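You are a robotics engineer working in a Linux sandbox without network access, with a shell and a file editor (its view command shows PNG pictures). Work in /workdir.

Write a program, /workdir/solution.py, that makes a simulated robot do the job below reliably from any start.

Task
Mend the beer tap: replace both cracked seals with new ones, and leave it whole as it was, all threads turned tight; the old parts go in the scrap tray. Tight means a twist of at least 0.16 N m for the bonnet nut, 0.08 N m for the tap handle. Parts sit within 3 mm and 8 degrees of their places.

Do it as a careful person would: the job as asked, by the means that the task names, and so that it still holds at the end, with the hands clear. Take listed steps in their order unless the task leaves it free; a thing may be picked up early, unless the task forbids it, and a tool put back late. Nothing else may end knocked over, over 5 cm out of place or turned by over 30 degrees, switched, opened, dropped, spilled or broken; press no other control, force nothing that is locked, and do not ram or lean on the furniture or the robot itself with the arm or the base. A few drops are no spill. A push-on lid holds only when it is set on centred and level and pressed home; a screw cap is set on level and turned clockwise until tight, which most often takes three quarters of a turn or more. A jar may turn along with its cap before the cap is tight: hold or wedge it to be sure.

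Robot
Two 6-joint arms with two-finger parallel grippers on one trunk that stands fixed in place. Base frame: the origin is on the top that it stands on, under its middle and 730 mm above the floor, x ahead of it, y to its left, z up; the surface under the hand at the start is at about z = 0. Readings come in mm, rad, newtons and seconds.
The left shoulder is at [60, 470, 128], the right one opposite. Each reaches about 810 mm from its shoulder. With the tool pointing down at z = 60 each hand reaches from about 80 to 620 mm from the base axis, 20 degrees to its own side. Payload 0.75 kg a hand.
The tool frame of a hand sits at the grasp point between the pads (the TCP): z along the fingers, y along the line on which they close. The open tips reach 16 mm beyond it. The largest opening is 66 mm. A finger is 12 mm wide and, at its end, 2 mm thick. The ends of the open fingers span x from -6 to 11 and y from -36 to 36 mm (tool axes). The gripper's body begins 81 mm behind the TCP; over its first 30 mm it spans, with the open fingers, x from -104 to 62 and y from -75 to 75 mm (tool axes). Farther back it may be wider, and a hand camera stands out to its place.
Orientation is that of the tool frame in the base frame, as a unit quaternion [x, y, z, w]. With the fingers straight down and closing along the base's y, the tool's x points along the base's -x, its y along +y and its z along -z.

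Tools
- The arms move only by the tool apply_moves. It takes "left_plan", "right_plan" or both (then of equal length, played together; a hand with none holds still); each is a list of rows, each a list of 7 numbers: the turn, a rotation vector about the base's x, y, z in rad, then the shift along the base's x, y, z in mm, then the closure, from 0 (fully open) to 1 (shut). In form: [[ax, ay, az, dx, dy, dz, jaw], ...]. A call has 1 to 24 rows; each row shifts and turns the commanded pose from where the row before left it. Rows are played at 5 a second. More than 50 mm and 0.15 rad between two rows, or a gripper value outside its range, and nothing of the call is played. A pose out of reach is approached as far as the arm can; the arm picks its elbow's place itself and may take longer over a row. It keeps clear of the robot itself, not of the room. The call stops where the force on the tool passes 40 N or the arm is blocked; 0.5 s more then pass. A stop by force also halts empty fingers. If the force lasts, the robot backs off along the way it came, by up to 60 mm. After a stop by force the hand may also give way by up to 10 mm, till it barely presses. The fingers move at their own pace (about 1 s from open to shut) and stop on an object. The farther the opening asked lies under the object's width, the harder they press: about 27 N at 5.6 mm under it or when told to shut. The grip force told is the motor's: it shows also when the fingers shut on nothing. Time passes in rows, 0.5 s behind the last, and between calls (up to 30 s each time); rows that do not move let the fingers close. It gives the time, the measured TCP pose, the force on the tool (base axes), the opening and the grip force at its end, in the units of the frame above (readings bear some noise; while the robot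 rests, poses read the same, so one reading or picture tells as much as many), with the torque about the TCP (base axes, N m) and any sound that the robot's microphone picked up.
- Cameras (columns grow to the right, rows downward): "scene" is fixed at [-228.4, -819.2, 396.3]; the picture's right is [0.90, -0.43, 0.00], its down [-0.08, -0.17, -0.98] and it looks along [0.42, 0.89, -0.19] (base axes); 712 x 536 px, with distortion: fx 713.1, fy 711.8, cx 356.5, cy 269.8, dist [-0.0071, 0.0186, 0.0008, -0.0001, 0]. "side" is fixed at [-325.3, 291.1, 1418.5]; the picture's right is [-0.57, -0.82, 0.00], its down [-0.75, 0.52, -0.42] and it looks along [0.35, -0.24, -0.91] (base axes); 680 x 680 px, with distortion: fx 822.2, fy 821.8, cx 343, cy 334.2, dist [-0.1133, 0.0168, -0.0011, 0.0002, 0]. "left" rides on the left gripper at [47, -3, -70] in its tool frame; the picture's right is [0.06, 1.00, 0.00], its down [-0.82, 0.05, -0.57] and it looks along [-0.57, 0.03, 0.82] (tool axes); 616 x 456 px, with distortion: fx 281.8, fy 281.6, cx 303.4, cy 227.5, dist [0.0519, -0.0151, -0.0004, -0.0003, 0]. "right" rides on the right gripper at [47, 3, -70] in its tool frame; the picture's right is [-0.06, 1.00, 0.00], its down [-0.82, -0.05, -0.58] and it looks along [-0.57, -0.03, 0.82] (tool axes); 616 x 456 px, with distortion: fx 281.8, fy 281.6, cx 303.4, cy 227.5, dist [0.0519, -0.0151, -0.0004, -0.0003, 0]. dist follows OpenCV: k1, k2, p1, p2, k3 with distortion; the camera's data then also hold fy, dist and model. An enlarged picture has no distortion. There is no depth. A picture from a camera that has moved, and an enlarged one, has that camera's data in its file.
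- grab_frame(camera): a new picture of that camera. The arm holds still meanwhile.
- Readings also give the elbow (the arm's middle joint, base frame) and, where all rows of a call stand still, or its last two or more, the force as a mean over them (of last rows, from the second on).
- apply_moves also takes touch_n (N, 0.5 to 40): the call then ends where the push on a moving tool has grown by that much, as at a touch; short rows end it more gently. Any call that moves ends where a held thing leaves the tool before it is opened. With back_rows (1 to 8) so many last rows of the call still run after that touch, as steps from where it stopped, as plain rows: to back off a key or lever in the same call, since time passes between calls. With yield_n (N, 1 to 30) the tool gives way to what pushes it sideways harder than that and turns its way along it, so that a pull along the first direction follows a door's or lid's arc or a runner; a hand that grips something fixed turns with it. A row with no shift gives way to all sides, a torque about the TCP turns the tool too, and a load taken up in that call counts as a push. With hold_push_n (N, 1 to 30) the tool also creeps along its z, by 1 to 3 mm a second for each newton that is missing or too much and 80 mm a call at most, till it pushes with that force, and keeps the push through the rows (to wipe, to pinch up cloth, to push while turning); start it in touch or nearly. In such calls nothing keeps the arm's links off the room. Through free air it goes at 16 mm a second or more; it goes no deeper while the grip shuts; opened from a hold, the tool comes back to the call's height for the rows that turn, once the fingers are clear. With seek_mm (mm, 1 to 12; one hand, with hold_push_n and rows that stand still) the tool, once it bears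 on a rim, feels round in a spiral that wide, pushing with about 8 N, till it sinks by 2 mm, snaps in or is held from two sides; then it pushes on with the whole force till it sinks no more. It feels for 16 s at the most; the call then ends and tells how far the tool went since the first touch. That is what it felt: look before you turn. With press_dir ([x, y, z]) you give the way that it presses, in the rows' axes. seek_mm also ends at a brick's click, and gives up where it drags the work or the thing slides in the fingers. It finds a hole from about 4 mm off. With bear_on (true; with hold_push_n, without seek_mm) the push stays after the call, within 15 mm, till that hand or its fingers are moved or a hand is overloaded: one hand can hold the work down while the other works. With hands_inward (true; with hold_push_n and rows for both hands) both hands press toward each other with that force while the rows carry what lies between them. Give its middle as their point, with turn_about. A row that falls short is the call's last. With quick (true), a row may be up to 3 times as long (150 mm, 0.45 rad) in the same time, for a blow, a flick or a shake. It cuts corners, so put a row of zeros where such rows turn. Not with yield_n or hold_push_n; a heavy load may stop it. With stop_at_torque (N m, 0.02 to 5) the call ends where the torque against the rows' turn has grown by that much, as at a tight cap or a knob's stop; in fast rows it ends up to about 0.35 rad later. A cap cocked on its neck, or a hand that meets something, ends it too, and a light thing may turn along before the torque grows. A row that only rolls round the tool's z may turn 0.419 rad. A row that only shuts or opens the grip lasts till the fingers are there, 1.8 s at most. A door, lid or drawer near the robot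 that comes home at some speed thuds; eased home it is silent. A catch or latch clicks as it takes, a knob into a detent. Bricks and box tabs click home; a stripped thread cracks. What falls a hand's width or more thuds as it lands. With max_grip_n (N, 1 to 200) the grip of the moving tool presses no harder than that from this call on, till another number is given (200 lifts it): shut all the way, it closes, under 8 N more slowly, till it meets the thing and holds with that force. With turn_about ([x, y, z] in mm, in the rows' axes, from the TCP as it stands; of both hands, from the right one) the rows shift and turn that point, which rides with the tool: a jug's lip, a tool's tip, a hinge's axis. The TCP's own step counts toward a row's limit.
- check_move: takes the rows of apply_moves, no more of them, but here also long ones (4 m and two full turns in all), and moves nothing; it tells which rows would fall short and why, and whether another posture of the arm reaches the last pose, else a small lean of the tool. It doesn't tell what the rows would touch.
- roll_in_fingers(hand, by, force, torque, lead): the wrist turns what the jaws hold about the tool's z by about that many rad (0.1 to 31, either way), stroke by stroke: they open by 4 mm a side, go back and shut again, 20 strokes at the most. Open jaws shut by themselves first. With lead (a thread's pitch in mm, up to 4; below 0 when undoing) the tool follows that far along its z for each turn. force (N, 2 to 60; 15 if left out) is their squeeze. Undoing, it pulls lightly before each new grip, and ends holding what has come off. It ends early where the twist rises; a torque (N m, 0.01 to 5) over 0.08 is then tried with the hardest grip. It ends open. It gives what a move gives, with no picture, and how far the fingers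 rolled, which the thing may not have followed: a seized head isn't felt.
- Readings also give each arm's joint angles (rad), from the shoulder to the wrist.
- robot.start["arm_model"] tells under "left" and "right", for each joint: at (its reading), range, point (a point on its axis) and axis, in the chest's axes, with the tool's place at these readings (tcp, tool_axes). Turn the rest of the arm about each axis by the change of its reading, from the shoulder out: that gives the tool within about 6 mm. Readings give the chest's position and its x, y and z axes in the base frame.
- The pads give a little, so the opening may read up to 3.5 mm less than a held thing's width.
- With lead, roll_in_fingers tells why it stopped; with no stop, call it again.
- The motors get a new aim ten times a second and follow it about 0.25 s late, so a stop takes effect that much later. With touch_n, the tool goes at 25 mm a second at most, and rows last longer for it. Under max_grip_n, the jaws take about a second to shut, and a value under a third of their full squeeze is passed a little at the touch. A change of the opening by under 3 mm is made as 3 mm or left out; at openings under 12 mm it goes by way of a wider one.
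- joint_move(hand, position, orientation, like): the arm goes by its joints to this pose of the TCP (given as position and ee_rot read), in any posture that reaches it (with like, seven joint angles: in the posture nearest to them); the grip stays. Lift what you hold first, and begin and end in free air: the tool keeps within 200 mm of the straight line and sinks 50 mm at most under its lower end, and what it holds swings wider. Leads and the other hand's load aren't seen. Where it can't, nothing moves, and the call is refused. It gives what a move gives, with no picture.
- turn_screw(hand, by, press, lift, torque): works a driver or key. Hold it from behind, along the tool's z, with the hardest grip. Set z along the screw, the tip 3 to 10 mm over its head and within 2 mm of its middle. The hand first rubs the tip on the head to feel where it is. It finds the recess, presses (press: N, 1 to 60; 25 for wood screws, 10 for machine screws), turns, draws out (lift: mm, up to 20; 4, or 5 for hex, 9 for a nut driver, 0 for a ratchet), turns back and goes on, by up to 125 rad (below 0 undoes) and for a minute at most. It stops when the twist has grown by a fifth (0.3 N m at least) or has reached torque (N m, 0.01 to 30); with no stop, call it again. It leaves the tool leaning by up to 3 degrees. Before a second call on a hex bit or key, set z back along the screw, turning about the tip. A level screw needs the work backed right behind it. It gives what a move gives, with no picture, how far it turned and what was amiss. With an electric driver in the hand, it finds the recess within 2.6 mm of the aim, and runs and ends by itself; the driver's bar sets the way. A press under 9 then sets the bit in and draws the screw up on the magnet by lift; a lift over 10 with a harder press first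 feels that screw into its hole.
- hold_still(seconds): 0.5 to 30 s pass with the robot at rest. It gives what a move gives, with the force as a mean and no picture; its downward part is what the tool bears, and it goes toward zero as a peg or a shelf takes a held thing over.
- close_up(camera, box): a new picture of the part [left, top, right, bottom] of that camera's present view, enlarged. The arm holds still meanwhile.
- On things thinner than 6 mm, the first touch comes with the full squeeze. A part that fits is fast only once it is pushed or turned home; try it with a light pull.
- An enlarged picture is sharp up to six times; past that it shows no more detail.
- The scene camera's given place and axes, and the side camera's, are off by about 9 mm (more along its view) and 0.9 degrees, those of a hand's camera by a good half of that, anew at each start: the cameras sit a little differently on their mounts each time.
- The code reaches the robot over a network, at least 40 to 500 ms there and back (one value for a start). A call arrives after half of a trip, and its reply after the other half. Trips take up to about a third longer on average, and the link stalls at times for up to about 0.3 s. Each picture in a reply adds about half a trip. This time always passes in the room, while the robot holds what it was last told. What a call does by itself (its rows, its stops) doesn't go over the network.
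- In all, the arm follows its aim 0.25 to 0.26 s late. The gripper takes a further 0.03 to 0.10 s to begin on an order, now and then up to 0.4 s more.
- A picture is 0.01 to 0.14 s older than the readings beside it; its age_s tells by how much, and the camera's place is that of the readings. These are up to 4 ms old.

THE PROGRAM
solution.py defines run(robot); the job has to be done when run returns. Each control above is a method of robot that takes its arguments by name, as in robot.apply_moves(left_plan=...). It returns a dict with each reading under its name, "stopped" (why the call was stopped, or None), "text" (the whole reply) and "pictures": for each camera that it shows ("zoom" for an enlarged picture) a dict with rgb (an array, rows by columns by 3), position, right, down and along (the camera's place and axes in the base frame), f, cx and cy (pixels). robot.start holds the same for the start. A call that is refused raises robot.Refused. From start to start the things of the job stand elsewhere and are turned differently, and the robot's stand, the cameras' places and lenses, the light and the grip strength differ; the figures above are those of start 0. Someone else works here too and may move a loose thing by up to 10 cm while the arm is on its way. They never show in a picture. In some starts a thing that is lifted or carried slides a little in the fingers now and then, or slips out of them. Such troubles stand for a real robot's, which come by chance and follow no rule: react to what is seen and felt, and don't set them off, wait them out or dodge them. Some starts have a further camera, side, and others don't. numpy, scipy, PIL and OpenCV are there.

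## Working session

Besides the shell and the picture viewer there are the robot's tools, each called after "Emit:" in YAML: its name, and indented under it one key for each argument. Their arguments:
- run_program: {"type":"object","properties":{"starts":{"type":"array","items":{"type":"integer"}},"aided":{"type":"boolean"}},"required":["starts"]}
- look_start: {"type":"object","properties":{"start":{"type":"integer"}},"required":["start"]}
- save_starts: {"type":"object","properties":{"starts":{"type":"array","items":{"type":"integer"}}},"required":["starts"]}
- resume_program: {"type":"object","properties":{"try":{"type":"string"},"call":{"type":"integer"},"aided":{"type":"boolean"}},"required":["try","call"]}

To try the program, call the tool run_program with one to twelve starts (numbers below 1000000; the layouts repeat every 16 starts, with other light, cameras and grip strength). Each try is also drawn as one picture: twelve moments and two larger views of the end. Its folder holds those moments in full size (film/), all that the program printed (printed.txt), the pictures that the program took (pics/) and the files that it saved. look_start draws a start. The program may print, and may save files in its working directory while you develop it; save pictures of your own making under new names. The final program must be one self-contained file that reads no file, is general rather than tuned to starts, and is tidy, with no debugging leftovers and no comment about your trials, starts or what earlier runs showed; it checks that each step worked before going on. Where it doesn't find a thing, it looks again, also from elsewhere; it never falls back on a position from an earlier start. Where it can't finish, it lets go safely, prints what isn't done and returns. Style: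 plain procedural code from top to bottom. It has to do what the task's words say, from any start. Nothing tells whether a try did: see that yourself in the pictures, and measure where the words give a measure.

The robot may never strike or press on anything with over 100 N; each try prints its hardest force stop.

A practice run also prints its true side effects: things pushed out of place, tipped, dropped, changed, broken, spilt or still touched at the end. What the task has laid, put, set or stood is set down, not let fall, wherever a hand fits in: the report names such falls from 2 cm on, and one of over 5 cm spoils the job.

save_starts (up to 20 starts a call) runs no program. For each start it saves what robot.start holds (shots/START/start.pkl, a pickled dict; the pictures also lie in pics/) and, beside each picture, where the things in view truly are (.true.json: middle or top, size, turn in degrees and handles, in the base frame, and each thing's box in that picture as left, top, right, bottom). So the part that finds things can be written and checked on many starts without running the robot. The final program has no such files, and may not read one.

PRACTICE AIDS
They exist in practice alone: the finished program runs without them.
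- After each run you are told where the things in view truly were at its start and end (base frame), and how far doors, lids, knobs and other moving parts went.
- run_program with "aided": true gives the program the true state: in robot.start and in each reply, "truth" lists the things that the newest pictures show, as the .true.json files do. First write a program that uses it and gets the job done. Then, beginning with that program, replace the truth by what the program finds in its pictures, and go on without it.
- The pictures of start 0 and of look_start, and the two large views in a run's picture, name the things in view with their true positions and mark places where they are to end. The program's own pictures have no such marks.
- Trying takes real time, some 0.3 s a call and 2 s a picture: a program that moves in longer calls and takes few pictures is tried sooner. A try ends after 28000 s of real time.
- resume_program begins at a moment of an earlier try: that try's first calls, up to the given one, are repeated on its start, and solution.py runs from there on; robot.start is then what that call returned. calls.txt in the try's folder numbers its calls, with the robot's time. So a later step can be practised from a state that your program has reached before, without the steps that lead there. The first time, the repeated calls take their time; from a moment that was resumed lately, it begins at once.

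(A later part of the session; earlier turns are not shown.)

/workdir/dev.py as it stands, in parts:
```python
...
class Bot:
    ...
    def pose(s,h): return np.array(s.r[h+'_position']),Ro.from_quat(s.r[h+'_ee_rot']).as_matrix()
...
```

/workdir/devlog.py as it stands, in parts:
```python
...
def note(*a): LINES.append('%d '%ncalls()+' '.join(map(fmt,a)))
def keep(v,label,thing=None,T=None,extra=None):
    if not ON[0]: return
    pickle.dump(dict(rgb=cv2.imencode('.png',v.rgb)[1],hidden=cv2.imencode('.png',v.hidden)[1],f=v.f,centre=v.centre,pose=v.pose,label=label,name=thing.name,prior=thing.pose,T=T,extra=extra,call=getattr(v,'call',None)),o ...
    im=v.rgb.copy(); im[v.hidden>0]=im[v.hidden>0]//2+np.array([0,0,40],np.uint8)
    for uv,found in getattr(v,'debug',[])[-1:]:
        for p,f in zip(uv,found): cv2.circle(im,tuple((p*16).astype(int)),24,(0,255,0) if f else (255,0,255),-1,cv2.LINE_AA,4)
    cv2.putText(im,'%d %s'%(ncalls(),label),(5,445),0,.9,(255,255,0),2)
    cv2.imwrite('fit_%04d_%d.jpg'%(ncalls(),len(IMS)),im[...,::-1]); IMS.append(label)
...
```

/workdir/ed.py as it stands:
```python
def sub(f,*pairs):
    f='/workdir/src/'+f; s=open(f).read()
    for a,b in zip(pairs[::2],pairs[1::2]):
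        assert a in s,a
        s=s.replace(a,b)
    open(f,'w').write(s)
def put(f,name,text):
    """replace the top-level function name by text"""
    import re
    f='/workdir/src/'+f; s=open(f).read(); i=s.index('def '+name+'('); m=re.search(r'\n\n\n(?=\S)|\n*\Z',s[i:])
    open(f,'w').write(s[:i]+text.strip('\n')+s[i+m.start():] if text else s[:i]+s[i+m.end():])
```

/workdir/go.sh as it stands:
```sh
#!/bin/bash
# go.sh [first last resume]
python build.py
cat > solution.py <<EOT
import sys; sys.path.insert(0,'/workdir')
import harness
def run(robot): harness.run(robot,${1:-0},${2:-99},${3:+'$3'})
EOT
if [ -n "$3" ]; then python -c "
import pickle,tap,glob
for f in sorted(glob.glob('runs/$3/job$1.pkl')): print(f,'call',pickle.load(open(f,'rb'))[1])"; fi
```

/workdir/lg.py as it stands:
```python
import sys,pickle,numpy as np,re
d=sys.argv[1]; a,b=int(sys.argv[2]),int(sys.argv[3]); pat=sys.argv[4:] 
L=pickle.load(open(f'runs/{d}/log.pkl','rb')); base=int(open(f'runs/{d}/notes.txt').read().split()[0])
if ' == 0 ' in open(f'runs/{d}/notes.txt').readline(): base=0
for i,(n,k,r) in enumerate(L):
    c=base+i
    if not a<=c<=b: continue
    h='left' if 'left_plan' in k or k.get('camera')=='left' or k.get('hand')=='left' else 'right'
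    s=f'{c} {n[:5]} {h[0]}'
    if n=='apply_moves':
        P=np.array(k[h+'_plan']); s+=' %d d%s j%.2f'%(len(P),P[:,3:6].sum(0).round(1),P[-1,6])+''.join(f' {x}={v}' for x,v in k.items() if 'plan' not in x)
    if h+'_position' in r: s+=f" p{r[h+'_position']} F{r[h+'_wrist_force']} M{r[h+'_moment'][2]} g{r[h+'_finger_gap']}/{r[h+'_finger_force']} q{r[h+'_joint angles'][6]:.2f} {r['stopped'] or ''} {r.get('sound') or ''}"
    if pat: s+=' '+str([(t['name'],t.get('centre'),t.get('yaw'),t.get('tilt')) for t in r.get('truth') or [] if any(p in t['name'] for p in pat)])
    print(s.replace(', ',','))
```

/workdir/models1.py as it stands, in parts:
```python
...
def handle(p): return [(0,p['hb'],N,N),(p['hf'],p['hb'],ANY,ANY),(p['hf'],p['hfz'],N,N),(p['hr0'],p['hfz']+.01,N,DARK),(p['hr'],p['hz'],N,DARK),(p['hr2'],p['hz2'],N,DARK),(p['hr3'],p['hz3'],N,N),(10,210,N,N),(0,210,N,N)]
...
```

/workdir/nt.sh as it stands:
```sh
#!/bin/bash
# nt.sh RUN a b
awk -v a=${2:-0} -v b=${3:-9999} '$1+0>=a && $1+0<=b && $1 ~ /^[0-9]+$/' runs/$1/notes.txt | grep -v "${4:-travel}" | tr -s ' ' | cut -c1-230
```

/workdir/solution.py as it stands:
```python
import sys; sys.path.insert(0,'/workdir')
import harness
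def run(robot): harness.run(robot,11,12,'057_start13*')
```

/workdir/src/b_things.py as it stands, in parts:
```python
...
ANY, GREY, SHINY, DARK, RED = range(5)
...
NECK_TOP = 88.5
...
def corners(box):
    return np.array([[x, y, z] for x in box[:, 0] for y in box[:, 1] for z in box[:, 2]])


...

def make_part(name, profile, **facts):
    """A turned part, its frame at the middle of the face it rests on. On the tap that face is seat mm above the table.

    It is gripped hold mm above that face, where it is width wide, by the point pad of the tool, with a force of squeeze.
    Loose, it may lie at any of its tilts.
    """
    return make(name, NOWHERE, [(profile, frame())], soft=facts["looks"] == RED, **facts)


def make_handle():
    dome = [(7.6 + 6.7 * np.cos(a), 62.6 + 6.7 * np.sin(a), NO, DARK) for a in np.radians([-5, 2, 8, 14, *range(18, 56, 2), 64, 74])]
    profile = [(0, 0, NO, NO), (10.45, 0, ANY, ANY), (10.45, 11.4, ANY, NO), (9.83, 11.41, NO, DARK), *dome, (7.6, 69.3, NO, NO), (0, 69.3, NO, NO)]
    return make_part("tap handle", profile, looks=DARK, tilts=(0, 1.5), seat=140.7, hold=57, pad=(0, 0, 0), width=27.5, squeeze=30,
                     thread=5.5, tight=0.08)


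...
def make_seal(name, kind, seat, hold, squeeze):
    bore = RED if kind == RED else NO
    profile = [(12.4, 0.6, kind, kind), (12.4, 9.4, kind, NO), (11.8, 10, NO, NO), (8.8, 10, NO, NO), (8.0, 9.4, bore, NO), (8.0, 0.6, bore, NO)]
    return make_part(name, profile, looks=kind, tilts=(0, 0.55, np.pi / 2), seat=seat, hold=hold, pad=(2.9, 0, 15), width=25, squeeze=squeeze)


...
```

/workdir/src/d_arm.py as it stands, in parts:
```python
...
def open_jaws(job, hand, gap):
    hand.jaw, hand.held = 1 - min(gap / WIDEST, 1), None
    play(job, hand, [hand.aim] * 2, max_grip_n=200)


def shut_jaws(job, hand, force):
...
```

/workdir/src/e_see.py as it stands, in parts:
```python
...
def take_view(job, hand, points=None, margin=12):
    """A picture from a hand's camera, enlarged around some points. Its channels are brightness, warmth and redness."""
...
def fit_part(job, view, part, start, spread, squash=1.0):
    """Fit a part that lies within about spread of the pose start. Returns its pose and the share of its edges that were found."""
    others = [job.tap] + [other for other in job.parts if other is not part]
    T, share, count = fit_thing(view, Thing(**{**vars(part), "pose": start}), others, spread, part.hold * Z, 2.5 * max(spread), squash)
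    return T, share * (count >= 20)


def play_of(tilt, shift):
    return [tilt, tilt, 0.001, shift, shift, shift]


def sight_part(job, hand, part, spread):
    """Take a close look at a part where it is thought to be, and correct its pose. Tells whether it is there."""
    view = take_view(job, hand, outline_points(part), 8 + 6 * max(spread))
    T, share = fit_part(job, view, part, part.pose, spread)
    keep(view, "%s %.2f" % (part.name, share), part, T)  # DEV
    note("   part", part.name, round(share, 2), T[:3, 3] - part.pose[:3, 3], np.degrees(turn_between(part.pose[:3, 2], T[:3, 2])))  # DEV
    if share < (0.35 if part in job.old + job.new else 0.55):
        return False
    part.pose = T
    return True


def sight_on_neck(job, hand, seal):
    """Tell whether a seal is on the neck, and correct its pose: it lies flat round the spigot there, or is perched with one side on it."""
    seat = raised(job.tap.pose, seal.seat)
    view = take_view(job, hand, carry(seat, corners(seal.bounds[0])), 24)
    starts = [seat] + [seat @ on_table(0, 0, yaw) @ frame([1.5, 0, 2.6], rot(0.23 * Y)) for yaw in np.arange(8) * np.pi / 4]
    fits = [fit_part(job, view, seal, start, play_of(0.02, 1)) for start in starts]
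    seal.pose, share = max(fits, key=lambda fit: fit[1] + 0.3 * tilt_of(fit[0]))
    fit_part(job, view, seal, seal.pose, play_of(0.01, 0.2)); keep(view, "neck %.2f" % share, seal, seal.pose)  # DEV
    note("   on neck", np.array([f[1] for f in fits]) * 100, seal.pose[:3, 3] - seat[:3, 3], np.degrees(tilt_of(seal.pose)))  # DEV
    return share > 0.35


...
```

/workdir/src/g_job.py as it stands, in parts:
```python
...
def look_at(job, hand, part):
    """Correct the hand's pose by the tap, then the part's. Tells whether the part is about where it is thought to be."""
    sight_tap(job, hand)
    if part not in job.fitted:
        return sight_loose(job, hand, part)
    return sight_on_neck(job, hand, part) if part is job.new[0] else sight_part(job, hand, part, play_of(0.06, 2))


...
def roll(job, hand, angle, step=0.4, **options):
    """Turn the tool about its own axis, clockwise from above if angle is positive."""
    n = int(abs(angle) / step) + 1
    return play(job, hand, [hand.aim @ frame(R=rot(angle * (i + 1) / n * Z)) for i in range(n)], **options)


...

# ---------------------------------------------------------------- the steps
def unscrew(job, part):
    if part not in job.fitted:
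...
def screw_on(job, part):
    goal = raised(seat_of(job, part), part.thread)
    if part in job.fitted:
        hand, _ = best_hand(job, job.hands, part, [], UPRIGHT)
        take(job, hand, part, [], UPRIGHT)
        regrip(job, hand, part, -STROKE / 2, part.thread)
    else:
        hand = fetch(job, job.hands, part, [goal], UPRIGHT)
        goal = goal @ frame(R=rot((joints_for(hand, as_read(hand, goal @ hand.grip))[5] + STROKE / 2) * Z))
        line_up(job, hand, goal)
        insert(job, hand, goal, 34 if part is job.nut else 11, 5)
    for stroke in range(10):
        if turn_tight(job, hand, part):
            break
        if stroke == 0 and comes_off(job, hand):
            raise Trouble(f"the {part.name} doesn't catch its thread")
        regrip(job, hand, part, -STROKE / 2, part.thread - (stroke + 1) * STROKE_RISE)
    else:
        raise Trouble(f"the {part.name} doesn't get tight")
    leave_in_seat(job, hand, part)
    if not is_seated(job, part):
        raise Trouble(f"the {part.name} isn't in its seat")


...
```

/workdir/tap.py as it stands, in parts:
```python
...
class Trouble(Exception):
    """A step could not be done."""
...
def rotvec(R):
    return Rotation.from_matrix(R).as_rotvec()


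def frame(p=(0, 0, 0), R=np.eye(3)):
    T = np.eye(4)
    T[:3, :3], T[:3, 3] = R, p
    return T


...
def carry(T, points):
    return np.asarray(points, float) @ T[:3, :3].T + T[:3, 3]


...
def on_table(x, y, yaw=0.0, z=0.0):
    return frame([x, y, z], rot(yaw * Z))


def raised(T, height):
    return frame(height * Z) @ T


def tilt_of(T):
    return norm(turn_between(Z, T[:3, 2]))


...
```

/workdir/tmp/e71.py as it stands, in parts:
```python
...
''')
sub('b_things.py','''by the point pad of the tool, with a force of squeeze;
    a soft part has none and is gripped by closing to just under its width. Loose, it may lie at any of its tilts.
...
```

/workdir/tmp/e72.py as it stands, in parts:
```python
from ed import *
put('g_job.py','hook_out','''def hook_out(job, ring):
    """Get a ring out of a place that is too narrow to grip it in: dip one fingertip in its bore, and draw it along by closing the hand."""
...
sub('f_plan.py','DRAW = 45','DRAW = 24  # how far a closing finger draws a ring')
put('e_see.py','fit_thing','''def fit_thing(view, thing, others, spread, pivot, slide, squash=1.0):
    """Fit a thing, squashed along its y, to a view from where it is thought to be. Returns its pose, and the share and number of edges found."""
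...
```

View /workdir/tmp/m.png

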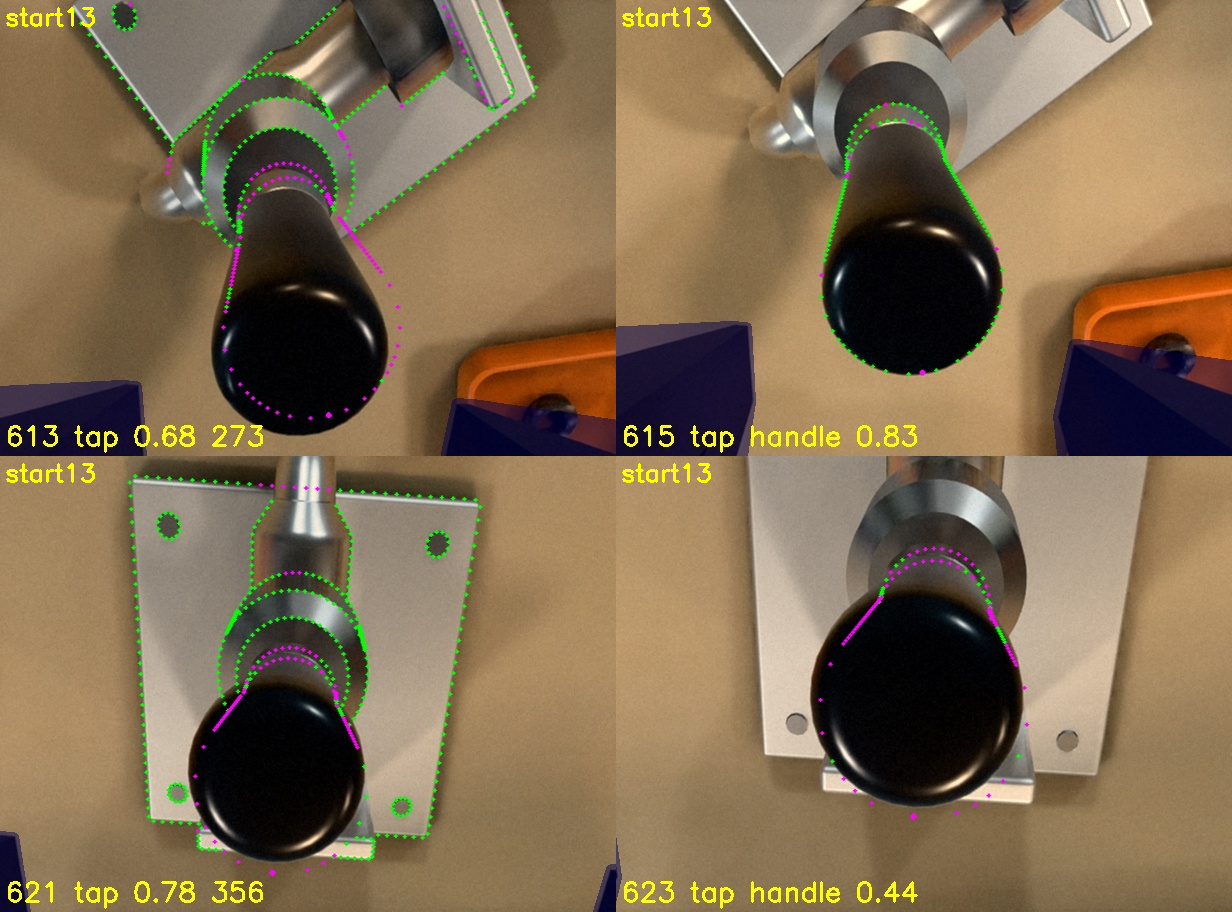

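```bash
cd /workdir && for r in runs/05[147]_start*; do echo -n "$r "; grep -A3 twists $r/notes.txt | grep "part tap handle" | tail -1 | cut -c1-70; grep TRUTH $r/notes.txt | tail -1 | grep -o "(\( lever\|handle\)[^)]*)" | tr '\n' ' '; echo; done 2>/dev/null | grep -v "^$" | paste - - | cut -c1-190
cat > tmp/e74.py <<'EOF'
from ed import *
put('e_see.py','sight_on_neck','''def sight_askew(job, hand, part):
    """Tell whether a part is on the tap, straight or askew to any side, and correct its pose."""
    seat = raised(job.tap.pose, part.seat)
    view = take_view(job, hand, carry(seat, corners(part.bounds[0])), 24)
    starts = [seat] + [seat @ on_table(0, 0, yaw) @ part.askew for yaw in np.arange(8) * np.pi / 4]
    fits = [fit_part(job, view, part, start, play_of(0.02, 1)) for start in starts]
    part.pose, share = max(fits, key=lambda fit: fit[1] + 0.3 * tilt_of(fit[0]))
    fit_part(job, view, part, part.pose, play_of(0.01, 0.2)); keep(view, "askew %.2f" % share, part, part.pose)  # DEV
    note("   askew", part.name, np.array([f[1] for f in fits]) * 100, part.pose[:3, 3] - seat[:3, 3], np.degrees(tilt_of(part.pose)))  # DEV
    return share > part.least_share
''')
sub('e_see.py','if share < (0.35 if part in job.old + job.new else 0.55):','if share < part.least_share:')
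sub('g_job.py','return sight_on_neck(job, hand, part) if part is job.new[0] else sight_part(job, hand, part, play_of(0.06, 2))',
 'return sight_part(job, hand, part, play_of(0.06, 2)) if part.askew is None else sight_askew(job, hand, part)','sight_on_neck','sight_askew',
'''        raise Trouble(f"the {part.name} doesn't get tight")
''','''        raise Trouble(f"the {part.name} doesn't get tight")
    if part is job.handle:
        ease_back(job, hand, part)
''','''# ---------------------------------------------------------------- the steps
''','''def ease_back(job, hand, handle):
    """Tightening the handle has turned the lever to the end of its play: turn both back to the middle of it."""
    open_jaws(job, hand, handle.width + 10)
    shut_jaws(job, hand, 10)
    start = hand.read
    for _ in range(8):
        roll(job, hand, -0.04)
        note("   ease", rotvec(hand.read[:3, :3] @ start[:3, :3].T)[2], hand.moment)  # DEV
        if rotvec(hand.read[:3, :3] @ start[:3, :3].T)[2] > 0.085:
            break


# ---------------------------------------------------------------- the steps
''')
sub('b_things.py','def make_part(name, profile, **facts):','def make_part(name, profile, askew=None, least_share=0.55, **facts):',
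'''    Loose, it may lie at any of its tilts.
''','''    Loose, it may lie at any of its tilts; on the tap it may stand askew. It counts as seen where least_share of its edges are found.
''','soft=facts["looks"] == RED, **facts)','soft=facts["looks"] == RED, askew=askew, least_share=least_share, **facts)',
'thread=5.5, tight=0.08)','thread=5.5, tight=0.08, askew=frame(1.5 * X, rot(0.04 * Y)))',
'''    return make_part(name, profile, looks=kind, tilts=(0, 0.55, np.pi / 2), seat=seat, hold=hold, pad=(2.9, 0, 15), width=25, squeeze=squeeze)''',
'''    perched_on_spigot = frame([1.5, 0, 2.6], rot(0.23 * Y)) if seat == NECK_TOP else None
    return make_part(name, profile, looks=kind, tilts=(0, 0.55, np.pi / 2), seat=seat, hold=hold, pad=(2.9, 0, 15), width=25, squeeze=squeeze,
                     askew=perched_on_spigot, least_share=0.35)''')
EOF
PYTHONPATH=. python tmp/e74.py && ./go.sh 11 12 '057_start13*'
```

```text
runs/051_start0 530    part tap handle 0.75 [-0.4 -0.1 0.3] [0.0 0.5 -0.0]	( lever,124,-50,109,-90,0) (handle,124,-50,175,-47,0) 
runs/051_start1 ( lever,121,0,112,-87,9) (handle,120,-124,35,-172,0) 	runs/051_start10 ( lever,275,50,109,-93,0) (handle,186,134,35,-25,0) 
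runs/051_start3 ( lever,175,2,107,-90,3) (handle,176,-118,35,-175,0) 	runs/051_start6 513    part tap handle 0.70 [-0.3 -0.3 2.1] [0.0 -0.4 0.0]
( lever,275,-51,109,-89,0) (handle,275,-51,175,68,0) 	runs/051_start9 ( lever,175,-50,110,-90,0) (handle,110,-154,35,-161,0) 
runs/054_start1 ( lever,125,1,110,-90,1) (handle,120,-125,35,-172,0) 	runs/054_start10 544    part tap handle 0.79 [0.3 0.3 2.2] [-0.0 0.0 0.0]
( lever,275,50,109,-96,0) (handle,275,49,175,66,0) 	runs/054_start2 ( lever,225,356,181,-46,8) (handle,112,-165,35,-159,0) 
runs/054_start3 ( lever,220,-102,11,-163,100) (handle,175,-119,35,-176,0) 	runs/054_start4 ( lever,215,358,181,-50,8) (handle,245,-163,35,-158,0) 
runs/054_start5 560    part tap handle 0.67 [-0.1 0.0 2.0] [-0.1 -0.4 0.0]	( lever,225,0,109,-96,0) (handle,225,0,175,67,0) 
runs/054_start8 502    part tap handle 0.67 [-0.6 0.2 1.1] [-0.2 -0.2 0.0]	( lever,124,0,109,-87,0) (handle,124,0,175,81,0) 
runs/054_start9 469    part tap handle 0.78 [-0.5 0.4 2.0] [-0.0 -0.4 0.0]	( lever,175,-50,109,-87,0) (handle,175,-50,175,75,0) 
runs/057_start1 590    part tap handle 0.66 [-0.6 -0.7 0.5] [-0.0 -0.0 0.0]	( lever,124,0,109,-95,1) (handle,124,-1,175,63,1) 
runs/057_start11 621    part tap handle 0.76 [0.3 0.8 2.0] [-0.2 0.3 0.0]	( lever,175,50,109,-88,0) (handle,175,51,175,51,0) 
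runs/057_start13 683    part tap handle 0.83 [-0.3 0.4 2.1] [-0.2 0.4 0.0]	( lever,274,50,109,-90,0) (handle,274,50,175,75,0) 
runs/057_start2 668    part tap handle 0.75 [0.1 -0.2 2.0] [-0.1 -0.5 0.0]	( lever,175,-50,109,-87,0) (handle,175,-50,175,-147,0) 
runs/057_start3 ( lever,175,0,110,-92,0) (handle,176,-118,35,-176,0) 	runs/057_start7 721    part tap handle 0.67 [-0.4 -0.5 0.8] [0.1 -0.1 0.0]
( lever,125,0,109,-96,0) (handle,125,-1,175,64,0) 	
runs/057_start13/job11.pkl call 540
```

```bash
cd /workdir && cat > tmp/e75.py <<'EOF'
from ed import *
put('g_job.py','ease_back','''def ease_back(job, hand):
    """Tightening the handle has sprung the lever past the end of its play: turn both back to the middle of it."""
    start, back = hand.read, 0.1 + 0.45 * np.clip(hand.moment, 0.2, 0.55)
    for _ in range(14):
        roll(job, hand, -0.04)
        note("   ease", back, rotvec(hand.read[:3, :3] @ start[:3, :3].T)[2], hand.moment)  # DEV
        if rotvec(hand.read[:3, :3] @ start[:3, :3].T)[2] > back:
            break
''')
sub('g_job.py','ease_back(job, hand, part)','ease_back(job, hand)')
EOF
PYTHONPATH=. python tmp/e75.py && ./go.sh 11 12 '05[47]*'
```

```text
runs/054_start10/job11.pkl call 469
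runs/054_start5/job11.pkl call 493
runs/054_start8/job11.pkl call 429
runs/054_start9/job11.pkl call 403
runs/057_start1/job11.pkl call 503
runs/057_start11/job11.pkl call 542
runs/057_start13/job11.pkl call 540
runs/057_start2/job11.pkl call 554
runs/057_start7/job11.pkl call 634
```

Emit:
resume_program:
  try: "057_start13"
  call: 540
  aided: true

```text
start 13: the program ran to its end; ended at 1003 s after 82 calls; force stops 0; side effects: none; picture: runs/063_start13/film.png
truly, at the start (base frame, mm): new seal middle [186.0, 164.0, 5.0], turned -20.0 degrees; tap lever middle [275.0, 50.0, 109.0], turned -90.0 degrees; new seal middle [345.0, 120.0, 9.0], turned -162.0 degrees; bonnet nut middle [275.0, 50.0, 103.0], turned -90.0 degrees; tap handle middle [275.0, 50.0, 175.0], turned -90.0 degrees; tap scrap top [302.0, -168.0, 4.0], turned -119.0 degrees; spares block middle [333.0, 279.0, 8.0], turned -77.0 degrees; leaflet middle [543.0, 39.0, 133.0], turned -80.0 degrees; narrow segment middle [313.0, -743.0, 13.0], turned -98.0 degrees; narrow segment middle [208.0, -747.0, 13.0], turned -79.0 degrees; scrap tray middle [302.0, -168.0, 13.0], turned -119.0 degrees
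truly, at the end (base frame, mm): tap lever middle [274.0, 50.0, 109.0], turned -85.0 degrees; bonnet nut middle [275.0, 50.0, 103.0], turned 109.0 degrees; tap handle middle [274.0, 50.0, 175.0], turned 81.0 degrees; cracked seal middle [310.0, -147.0, 9.0], turned -58.0 degrees; cracked seal middle [289.0, -191.0, 9.0], turned 50.0 degrees; tap scrap top [302.0, -168.0, 4.0], turned -119.0 degrees; scrap tray middle [302.0, -168.0, 13.0], turned -119.0 degrees; leaflet middle [543.0, 39.0, 133.0], turned -80.0 degrees; spares block middle [333.0, 279.0, 8.0], turned -77.0 degrees; narrow segment middle [208.0, -747.0, 13.0], turned -79.0 degrees; narrow segment middle [313.0, -743.0, 13.0], turned -98.0 degrees
resumed 057_start13 11 0.3
done 622
```

Emit:
resume_program:
  try: "057_start1"
  call: 503
  aided: true

```text
start 1: the program ran to its end; ended at 1030 s after 85 calls; force stops 0; side effects: none; picture: runs/064_start1/film.png
truly, at the start (base frame, mm): new seal middle [215.0, 105.0, 5.0], turned 67.0 degrees; tap lever middle [125.0, 0.0, 109.0], turned -90.0 degrees; new seal middle [203.0, -21.0, 13.0], turned -179.0 degrees; bonnet nut middle [125.0, 0.0, 103.0], turned -90.0 degrees; tap handle middle [125.0, 0.0, 175.0], turned -90.0 degrees; tap scrap top [190.0, -241.0, 4.0], turned -59.0 degrees; leaflet middle [411.0, 43.0, 133.0], turned -89.0 degrees; scrap tray middle [190.0, -241.0, 13.0], turned -59.0 degrees; spares block middle [201.0, 243.0, 8.0], turned -68.0 degrees
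truly, at the end (base frame, mm): new seal middle [125.0, -1.0, 93.0], turned 156.0 degrees; tap lever middle [126.0, 0.0, 109.0], turned -87.0 degrees; new seal middle [126.0, 0.0, 113.0], turned 113.0 degrees; bonnet nut middle [125.0, 0.0, 103.0], turned 110.0 degrees; tap handle middle [126.0, 0.0, 175.0], turned 71.0 degrees; cracked seal middle [199.0, -262.0, 9.0], turned -129.0 degrees; cracked seal middle [174.0, -221.0, 9.0], turned -105.0 degrees; tap scrap top [190.0, -241.0, 4.0], turned -59.0 degrees; spares block middle [201.0, 243.0, 8.0], turned -68.0 degrees; leaflet middle [411.0, 43.0, 133.0], turned -89.0 degrees; scrap tray middle [190.0, -241.0, 13.0], turned -59.0 degrees
resumed 057_start1 11 0.4
done 588
```

```bash
cd /workdir && for r in $(ls runs | tail -2); do ./nt.sh $r | grep "twists\|ease\|askew\|TROUBLE\|TRUTH" | cut -c1-200; a=$(grep twists runs/$r/notes.txt | tail -1 | cut -d' ' -f1); python lg.py $r $((a-1)) $((a+13)) handle lever | sed 's/tap //g; s/apply . .*\] M/M/' | cut -c1-200; done
```

```text
608 twists [18.0 20.0 21.0 22.0 23.0 31.0]
609 ease 0.24 -0.00 0.03
610 ease 0.24 0.03 -0.08
611 ease 0.24 0.07 -0.11
612 ease 0.24 0.11 -0.12
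613 ease 0.24 0.15 -0.12
614 ease 0.24 0.19 -0.02
615 ease 0.24 0.24 -0.01
616 ease 0.24 0.27 -0.04
622 askew tap handle [73.9 32.4 36.6 64.7 43.0 47.1 49.6 40.4 54.5] [-0.3 0.4 0.9] 0.05
622 TRUTH [( lever,274,50,109,-85,0),(et nut,275,50,103,109,0),(handle,274,50,175,81,0),(d seal,310,-147,9,-58,0),(d seal,289,-191,9,50,0)]
607 M0.23 g26.2/33.0 q-0.98   [('lever',[274.0,50.0,110.0],-99.0,3),('handle',[271.0,50.0,175.0],68.0,3)]
608 M0.31 g26.2/32.7 q-1.03   [('lever',[275.0,50.0,110.0],-101.0,3),('handle',[271.0,50.0,175.0],66.0,3)]
609 M0.03 g26.2/33.2 q-1.03   [('lever',[275.0,50.0,110.0],-101.0,3),('handle',[271.0,50.0,175.0],66.0,3)]
610 M-0.08 g26.2/33.0 q-1.00   [('lever',[275.0,50.0,110.0],-99.0,3),('handle',[271.0,50.0,175.0],67.0,3)]
611 M-0.11 g26.2/33.0 q-0.96   [('lever',[275.0,50.0,110.0],-97.0,3),('handle',[272.0,50.0,175.0],70.0,3)]
612 M-0.12 g26.2/33.0 q-0.92   [('lever',[275.0,50.0,110.0],-94.0,2),('handle',[272.0,50.0,175.0],72.0,2)]
613 M-0.12 g26.2/33.2 q-0.87   [('lever',[275.0,50.0,110.0],-92.0,2),('handle',[272.0,50.0,175.0],75.0,2)]
614 M-0.02 g26.2/33.4 q-0.83   [('lever',[275.0,50.0,110.0],-90.0,2),('handle',[272.0,50.0,175.0],77.0,2)]
615 M-0.01 g26.2/33.2 q-0.79   [('lever',[274.0,50.0,110.0],-87.0,2),('handle',[272.0,50.0,175.0],80.0,2)]
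616 M-0.04 g26.2/33.1 q-0.75   [('lever',[274.0,50.0,110.0],-85.0,1),('handle',[272.0,50.0,175.0],81.0,1)]
617 M0.0 g39.1/0.1 q-0.75   [('lever',[274.0,50.0,109.0],-85.0,0),('handle',[274.0,50.0,175.0],81.0,0)]
618 M0.12 g39.1/0.1 q-0.75   [('lever',[274.0,50.0,109.0],-85.0,0),('handle',[274.0,50.0,175.0],81.0,0)]
619 hold_ r p[231.3,-362.8,216.0] F[0.8,0.0,-1.0] M0.01 g36.6/0.2 q0.44   [('lever',[274.0,50.0,109.0],-85.0,0),('handle',[274.0,50.0,175.0],81.0,0)]
620 close l [('lever',[274.0,50.0,109.0],-85.0,0),('handle',[274.0,50.0,175.0],81.0,0)]
621 hold_ r p[231.3,-362.8,216.0] F[0.8,-0.4,0.2] M0.01 g36.6/0.0 q0.44   [('lever',[274.0,50.0,109.0],-85.0,0),('handle',[274.0,50.0,175.0],81.0,0)]
573 twists [10.0 17.0 19.0 24.0 37.0 43.0]
574 ease 0.29 0.01 0.23
575 ease 0.29 0.05 0.12
576 ease 0.29 0.08 0.03
577 ease 0.29 0.11 0.02
578 ease 0.29 0.15 0.01
579 ease 0.29 0.19 0.00
580 ease 0.29 0.23 -0.01
581 ease 0.29 0.27 -0.02
582 ease 0.29 0.31 -0.02
588 askew tap handle [67.2 47.4 39.4 53.2 58.8 38.3 63.6 49.6 33.1] [0.1 0.1 0.4] 0.38
588 TRUTH [(w seal,125,-1,93,156,0),( lever,126,0,109,-87,0),(w seal,126,0,113,113,0),(et nut,125,0,103,110,0),(handle,126,0,175,71,0)]
572 M0.37 g26.4/29.4 q1.22   [('lever',[125.0,-1.0,110.0],-104.0,2),('handle',[126.0,-3.0,175.0],54.0,2)]
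573 M0.43 g26.4/29.7 q1.26   [('lever',[125.0,-1.0,110.0],-105.0,2),('handle',[126.0,-2.0,175.0],53.0,2)]
574 M0.23 g26.4/30.2 q1.25   [('lever',[125.0,-1.0,110.0],-104.0,1),('handle',[126.0,-2.0,175.0],54.0,2)]
575 M0.12 g26.4/30.4 q1.22   [('lever',[125.0,-1.0,110.0],-102.0,1),('handle',[126.0,-2.0,175.0],56.0,1)]
576 M0.03 g26.4/30.1 q1.18   [('lever',[125.0,-1.0,110.0],-100.0,1),('handle',[126.0,-2.0,175.0],58.0,2)]
577 M0.02 g26.4/30.6 q1.15   [('lever',[125.0,-1.0,110.0],-98.0,1),('handle',[126.0,-2.0,175.0],60.0,1)]
578 M0.01 g26.4/29.9 q1.11   [('lever',[125.0,-1.0,110.0],-96.0,1),('handle',[126.0,-2.0,175.0],62.0,1)]
579 M0.0 g26.4/30.1 q1.07   [('lever',[125.0,-1.0,110.0],-94.0,1),('handle',[126.0,-2.0,175.0],64.0,1)]
580 M-0.01 g26.4/30.4 q1.03   [('lever',[125.0,-1.0,110.0],-91.0,1),('handle',[126.0,-2.0,175.0],67.0,1)]
581 M-0.02 g26.4/30.1 q1.00   [('lever',[125.0,-1.0,110.0],-89.0,1),('handle',[126.0,-2.0,175.0],69.0,1)]
582 M-0.02 g26.4/29.8 q0.95   [('lever',[126.0,0.0,110.0],-87.0,1),('handle',[126.0,-1.0,175.0],71.0,1)]
583 M-0.02 g39.2/0.0 q0.95   [('lever',[126.0,0.0,109.0],-87.0,0),('handle',[126.0,0.0,175.0],71.0,0)]
584 M0.04 g39.2/0.0 q0.98   [('lever',[126.0,0.0,109.0],-87.0,0),('handle',[126.0,0.0,175.0],71.0,0)]
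585 hold_ r p[120.6,1.2,254.1] F[0.5,4.3,-3.5] M-0.01 g39.2/0.1 q0.98   [('lever',[126.0,0.0,109.0],-87.0,0),('handle',[126.0,0.0,175.0],71.0,0)]
586 close r [('lever',[126.0,0.0,109.0],-87.0,0),('handle',[126.0,0.0,175.0],71.0,0)]
```

```bash
cd /workdir && sed -i 's/back = hand.read, 0.1 + 0.45 \* np.clip/back = hand.read, 0.045 + 0.42 * np.clip/' src/g_job.py && grep -h twists runs/05[1-7]*/notes.txt | cut -c8-60 | paste - - | head -20; ./go.sh
```

```text
twists [24.0 27.0 37.0 30.0 33.0 26.0]	twists [30.0 57.0 58.0 57.0 31.0 35.0]
twists [16.0 28.0 35.0 44.0 38.0 48.0]	twists [14.0 39.0 39.0 56.0 63.0 61.0]
twists [2.0 7.0 15.0 25.0 37.0 42.0]	twists [33.0 51.0 56.0 49.0 52.0 34.0]
twists [8.0 16.0 23.0 29.0 38.0 42.0]	twists [20.0 35.0 50.0 73.0 77.0 71.0]
twists [12.0 18.0 23.0 27.0 42.0 52.0]	twists [16.0 40.0 71.0 75.0 63.0 51.0]
twists [8.0 20.0 34.0 48.0 60.0 40.0]	twists [15.0 30.0 52.0 61.0 62.0 58.0]
twists [4.0 3.0 16.0 32.0 28.0 36.0]	twists [21.0 36.0 33.0 47.0 57.0 52.0]
twists [6.0 15.0 28.0 41.0 35.0 41.0]	twists [34.0 30.0 39.0 57.0 50.0 33.0]
twists [24.0 39.0 45.0 58.0 61.0 53.0]	twists [30.0 59.0 84.0 88.0 87.0 78.0]
twists [6.0 16.0 19.0 41.0 38.0 52.0]	twists [19.0 50.0 58.0 54.0 32.0 77.0]
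twists [13.0 18.0 16.0 17.0 25.0 36.0]	twists [23.0 33.0 51.0 68.0 51.0 52.0]
twists [12.0 17.0 23.0 44.0 37.0 38.0]	
```

Emit:
run_program:
  starts: [4,12,14,15,19,23]
  aided: true

```text
start 4: the program ran to its end; ended at 1056 s after 604 calls; force stops 0; side effects: none; picture: runs/065_start4/film.png
truly, at the start (base frame, mm): new seal middle [279.0, 222.0, 5.0], turned -170.0 degrees; tap lever middle [175.0, -50.0, 109.0], turned -90.0 degrees; new seal middle [255.0, 141.0, 5.0], turned -134.0 degrees; bonnet nut middle [175.0, -50.0, 103.0], turned -90.0 degrees; tap handle middle [175.0, -50.0, 175.0], turned -90.0 degrees; tap scrap top [128.0, -266.0, 4.0], turned -89.0 degrees; leaflet middle [409.0, -106.0, 133.0], turned -88.0 degrees; spares block middle [174.0, 163.0, 8.0], turned -92.0 degrees; scrap tray middle [128.0, -266.0, 13.0], turned -89.0 degrees
truly, at the end (base frame, mm): new seal middle [175.0, -50.0, 113.0], turned -77.0 degrees; tap lever middle [174.0, -51.0, 109.0], turned -93.0 degrees; new seal middle [176.0, -51.0, 93.0], turned -24.0 degrees; bonnet nut middle [175.0, -50.0, 103.0], turned 109.0 degrees; tap handle middle [174.0, -51.0, 175.0], turned 75.0 degrees; tap scrap top [128.0, -266.0, 4.0], turned -89.0 degrees; scrap tray middle [128.0, -266.0, 13.0], turned -89.0 degrees; spares block middle [174.0, 163.0, 8.0], turned -92.0 degrees; leaflet middle [409.0, -106.0, 133.0], turned -88.0 degrees
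done 604

start 12: the program ran to its end; ended at 944 s after 618 calls; force stops 0; side effects: none; picture: runs/065_start12/film.png
truly, at the start (base frame, mm): new seal middle [159.0, 337.0, 5.0], turned -180.0 degrees; new seal middle [111.0, 164.0, 5.0], turned 109.0 degrees; bonnet nut middle [175.0, 50.0, 103.0], turned -90.0 degrees; tap handle middle [175.0, 50.0, 175.0], turned -90.0 degrees; tap scrap top [187.0, -197.0, 4.0], turned -84.0 degrees; spares block middle [237.0, 268.0, 8.0], turned -106.0 degrees; leaflet middle [421.0, 92.0, 133.0], turned -97.0 degrees; narrow segment middle [213.0, -743.0, 13.0], turned -98.0 degrees; scrap tray middle [187.0, -197.0, 13.0], turned -84.0 degrees
truly, at the end (base frame, mm): new seal middle [175.0, 50.0, 113.0], turned 80.0 degrees; new seal middle [175.0, 50.0, 93.0], turned 112.0 degrees; bonnet nut middle [175.0, 50.0, 103.0], turned 122.0 degrees; tap handle middle [175.0, 51.0, 175.0], turned 72.0 degrees; cracked seal middle [191.0, -222.0, 9.0], turned -121.0 degrees; cracked seal middle [191.0, -169.0, 9.0], turned -138.0 degrees; tap scrap top [187.0, -197.0, 4.0], turned -84.0 degrees; spares block middle [237.0, 268.0, 8.0], turned -106.0 degrees; scrap tray middle [187.0, -197.0, 13.0], turned -84.0 degrees; leaflet middle [421.0, 92.0, 133.0], turned -97.0 degrees; narrow segment middle [213.0, -743.0, 13.0], turned -98.0 degrees; narrow segment middle [108.0, -747.0, 13.0], turned -79.0 degrees
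done 618

start 14: the program ran to its end; ended at 988 s after 604 calls; force stops 0; side effects: none; picture: runs/065_start14/film.png
truly, at the start (base frame, mm): new seal middle [255.0, 259.0, 5.0], turned -88.0 degrees; tap lever middle [175.0, -50.0, 109.0], turned -90.0 degrees; new seal middle [227.0, 92.0, 5.0], turned -49.0 degrees; bonnet nut middle [175.0, -50.0, 103.0], turned -90.0 degrees; tap handle middle [175.0, -50.0, 175.0], turned -90.0 degrees; tap scrap top [193.0, -288.0, 4.0], turned -109.0 degrees; leaflet middle [399.0, -127.0, 133.0], turned -88.0 degrees; scrap tray middle [193.0, -288.0, 13.0], turned -109.0 degrees
truly, at the end (base frame, mm): new seal middle [174.0, -50.0, 113.0], turned -14.0 degrees; tap lever middle [174.0, -51.0, 109.0], turned -93.0 degrees; new seal middle [174.0, -51.0, 93.0], turned 34.0 degrees; bonnet nut middle [175.0, -50.0, 103.0], turned 147.0 degrees; tap handle middle [174.0, -51.0, 175.0], turned 66.0 degrees; cracked seal middle [183.0, -312.0, 9.0], turned -79.0 degrees; cracked seal middle [200.0, -268.0, 9.0], turned -47.0 degrees; tap scrap top [193.0, -288.0, 4.0], turned -109.0 degrees; scrap tray middle [193.0, -288.0, 13.0], turned -109.0 degrees; leaflet middle [399.0, -127.0, 133.0], turned -88.0 degrees; spares block middle [116.0, 138.0, 8.0], turned -86.0 degrees
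done 604

start 15: the program ran to its end; ended at 922 s after 609 calls; force stops 0; side effects: none; picture: runs/065_start15/film.png
truly, at the start (base frame, mm): new seal middle [218.0, 147.0, 5.0], turned 113.0 degrees; tap lever middle [175.0, 50.0, 109.0], turned -90.0 degrees; new seal middle [136.0, 98.0, 11.0], turned -112.0 degrees; bonnet nut middle [175.0, 50.0, 103.0], turned -90.0 degrees; tap handle middle [175.0, 50.0, 175.0], turned -90.0 degrees; tap scrap top [201.0, -168.0, 4.0], turned -80.0 degrees; leaflet middle [452.0, 132.0, 133.0], turned -82.0 degrees; spares block middle [247.0, 243.0, 8.0], turned -81.0 degrees; narrow segment middle [213.0, -743.0, 13.0], turned -98.0 degrees
truly, at the end (base frame, mm): new seal middle [175.0, 51.0, 93.0], turned 10.0 degrees; tap lever middle [175.0, 51.0, 109.0], turned -90.0 degrees; new seal middle [175.0, 50.0, 113.0], turned -161.0 degrees; bonnet nut middle [175.0, 50.0, 103.0], turned 106.0 degrees; tap handle middle [175.0, 51.0, 175.0], turned 79.0 degrees; cracked seal middle [201.0, -189.0, 9.0], turned -137.0 degrees; cracked seal middle [191.0, -147.0, 9.0], turned -7.0 degrees; tap scrap top [201.0, -168.0, 4.0], turned -80.0 degrees; spares block middle [247.0, 243.0, 8.0], turned -81.0 degrees; scrap tray middle [201.0, -168.0, 13.0], turned -80.0 degrees; leaflet middle [452.0, 132.0, 133.0], turned -82.0 degrees; narrow segment middle [213.0, -743.0, 13.0], turned -98.0 degrees; narrow segment middle [108.0, -747.0, 13.0], turned -79.0 degrees
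done 609

start 19: the program ran to its end; ended at 1159 s after 624 calls; force stops 6, the hardest at 40 N; side effects: none; picture: runs/065_start19/film.png
truly, at the start (base frame, mm): new seal middle [317.0, 185.0, 5.0], turned 43.0 degrees; tap lever middle [175.0, 0.0, 109.0], turned -90.0 degrees; new seal middle [81.0, 6.0, 5.0], turned -64.0 degrees; bonnet nut middle [175.0, 0.0, 103.0], turned -90.0 degrees; tap handle middle [175.0, 0.0, 175.0], turned -90.0 degrees; tap scrap top [175.0, -274.0, 4.0], turned -107.0 degrees; leaflet middle [469.0, 99.0, 133.0], turned -90.0 degrees; spares block middle [215.0, 199.0, 8.0], turned -106.0 degrees; scrap tray middle [175.0, -274.0, 13.0], turned -107.0 degrees
truly, at the end (base frame, mm): new seal middle [317.0, 185.0, 5.0], turned 43.0 degrees; tap lever middle [175.0, 0.0, 109.0], turned -89.0 degrees; new seal middle [81.0, 6.0, 5.0], turned -64.0 degrees; bonnet nut middle [175.0, 0.0, 103.0], turned -90.0 degrees; tap handle middle [175.0, 0.0, 175.0], turned -89.0 degrees; tap scrap top [175.0, -274.0, 4.0], turned -107.0 degrees; scrap tray middle [175.0, -274.0, 13.0], turned -107.0 degrees; spares block middle [215.0, 199.0, 8.0], turned -106.0 degrees; leaflet middle [469.0, 99.0, 133.0], turned -90.0 degrees
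624 ['42 == 1 unscrew the tap handle'] Trouble("the tap handle can't be found") 
73  right arm was stopped on its way: stopped in row 3 (right hand): the force on the tool passed its limit at 40 N (the readings are from after the stop); the commanded pose is now the measured one | 74  tap handle has slipped out of the fingers | 222  tap handle can't be found | 356  tap handle can't be found | 490  tap handle can't be found | 624  tap handle can't be found

start 23: the program ran to its end; ended at 1265 s after 697 calls; force stops 0; side effects: none; picture: runs/065_start23/film.png
truly, at the start (base frame, mm): new seal middle [97.0, 110.0, 5.0], turned -1.0 degrees; tap lever middle [125.0, 0.0, 109.0], turned -90.0 degrees; new seal middle [259.0, 279.0, 5.0], turned -28.0 degrees; bonnet nut middle [125.0, 0.0, 103.0], turned -90.0 degrees; tap handle middle [125.0, 0.0, 175.0], turned -90.0 degrees; tap scrap top [151.0, -184.0, 4.0], turned -102.0 degrees; leaflet middle [358.0, -17.0, 133.0], turned -84.0 degrees; scrap tray middle [151.0, -184.0, 13.0], turned -102.0 degrees; spares block middle [99.0, 244.0, 8.0], turned -83.0 degrees
truly, at the end (base frame, mm): new seal middle [126.0, 1.0, 93.0], turned 46.0 degrees; tap lever middle [125.0, 0.0, 109.0], turned -91.0 degrees; new seal middle [126.0, 0.0, 113.0], turned -39.0 degrees; bonnet nut middle [125.0, 0.0, 103.0], turned 119.0 degrees; tap handle middle [125.0, 0.0, 175.0], turned 67.0 degrees; cracked seal middle [157.0, -159.0, 9.0], turned -52.0 degrees; tap scrap top [151.0, -184.0, 4.0], turned -102.0 degrees; spares block middle [99.0, 244.0, 8.0], turned -83.0 degrees; scrap tray middle [151.0, -184.0, 13.0], turned -102.0 degrees; leaflet middle [358.0, -17.0, 133.0],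 turned -84.0 degrees
done 697
```

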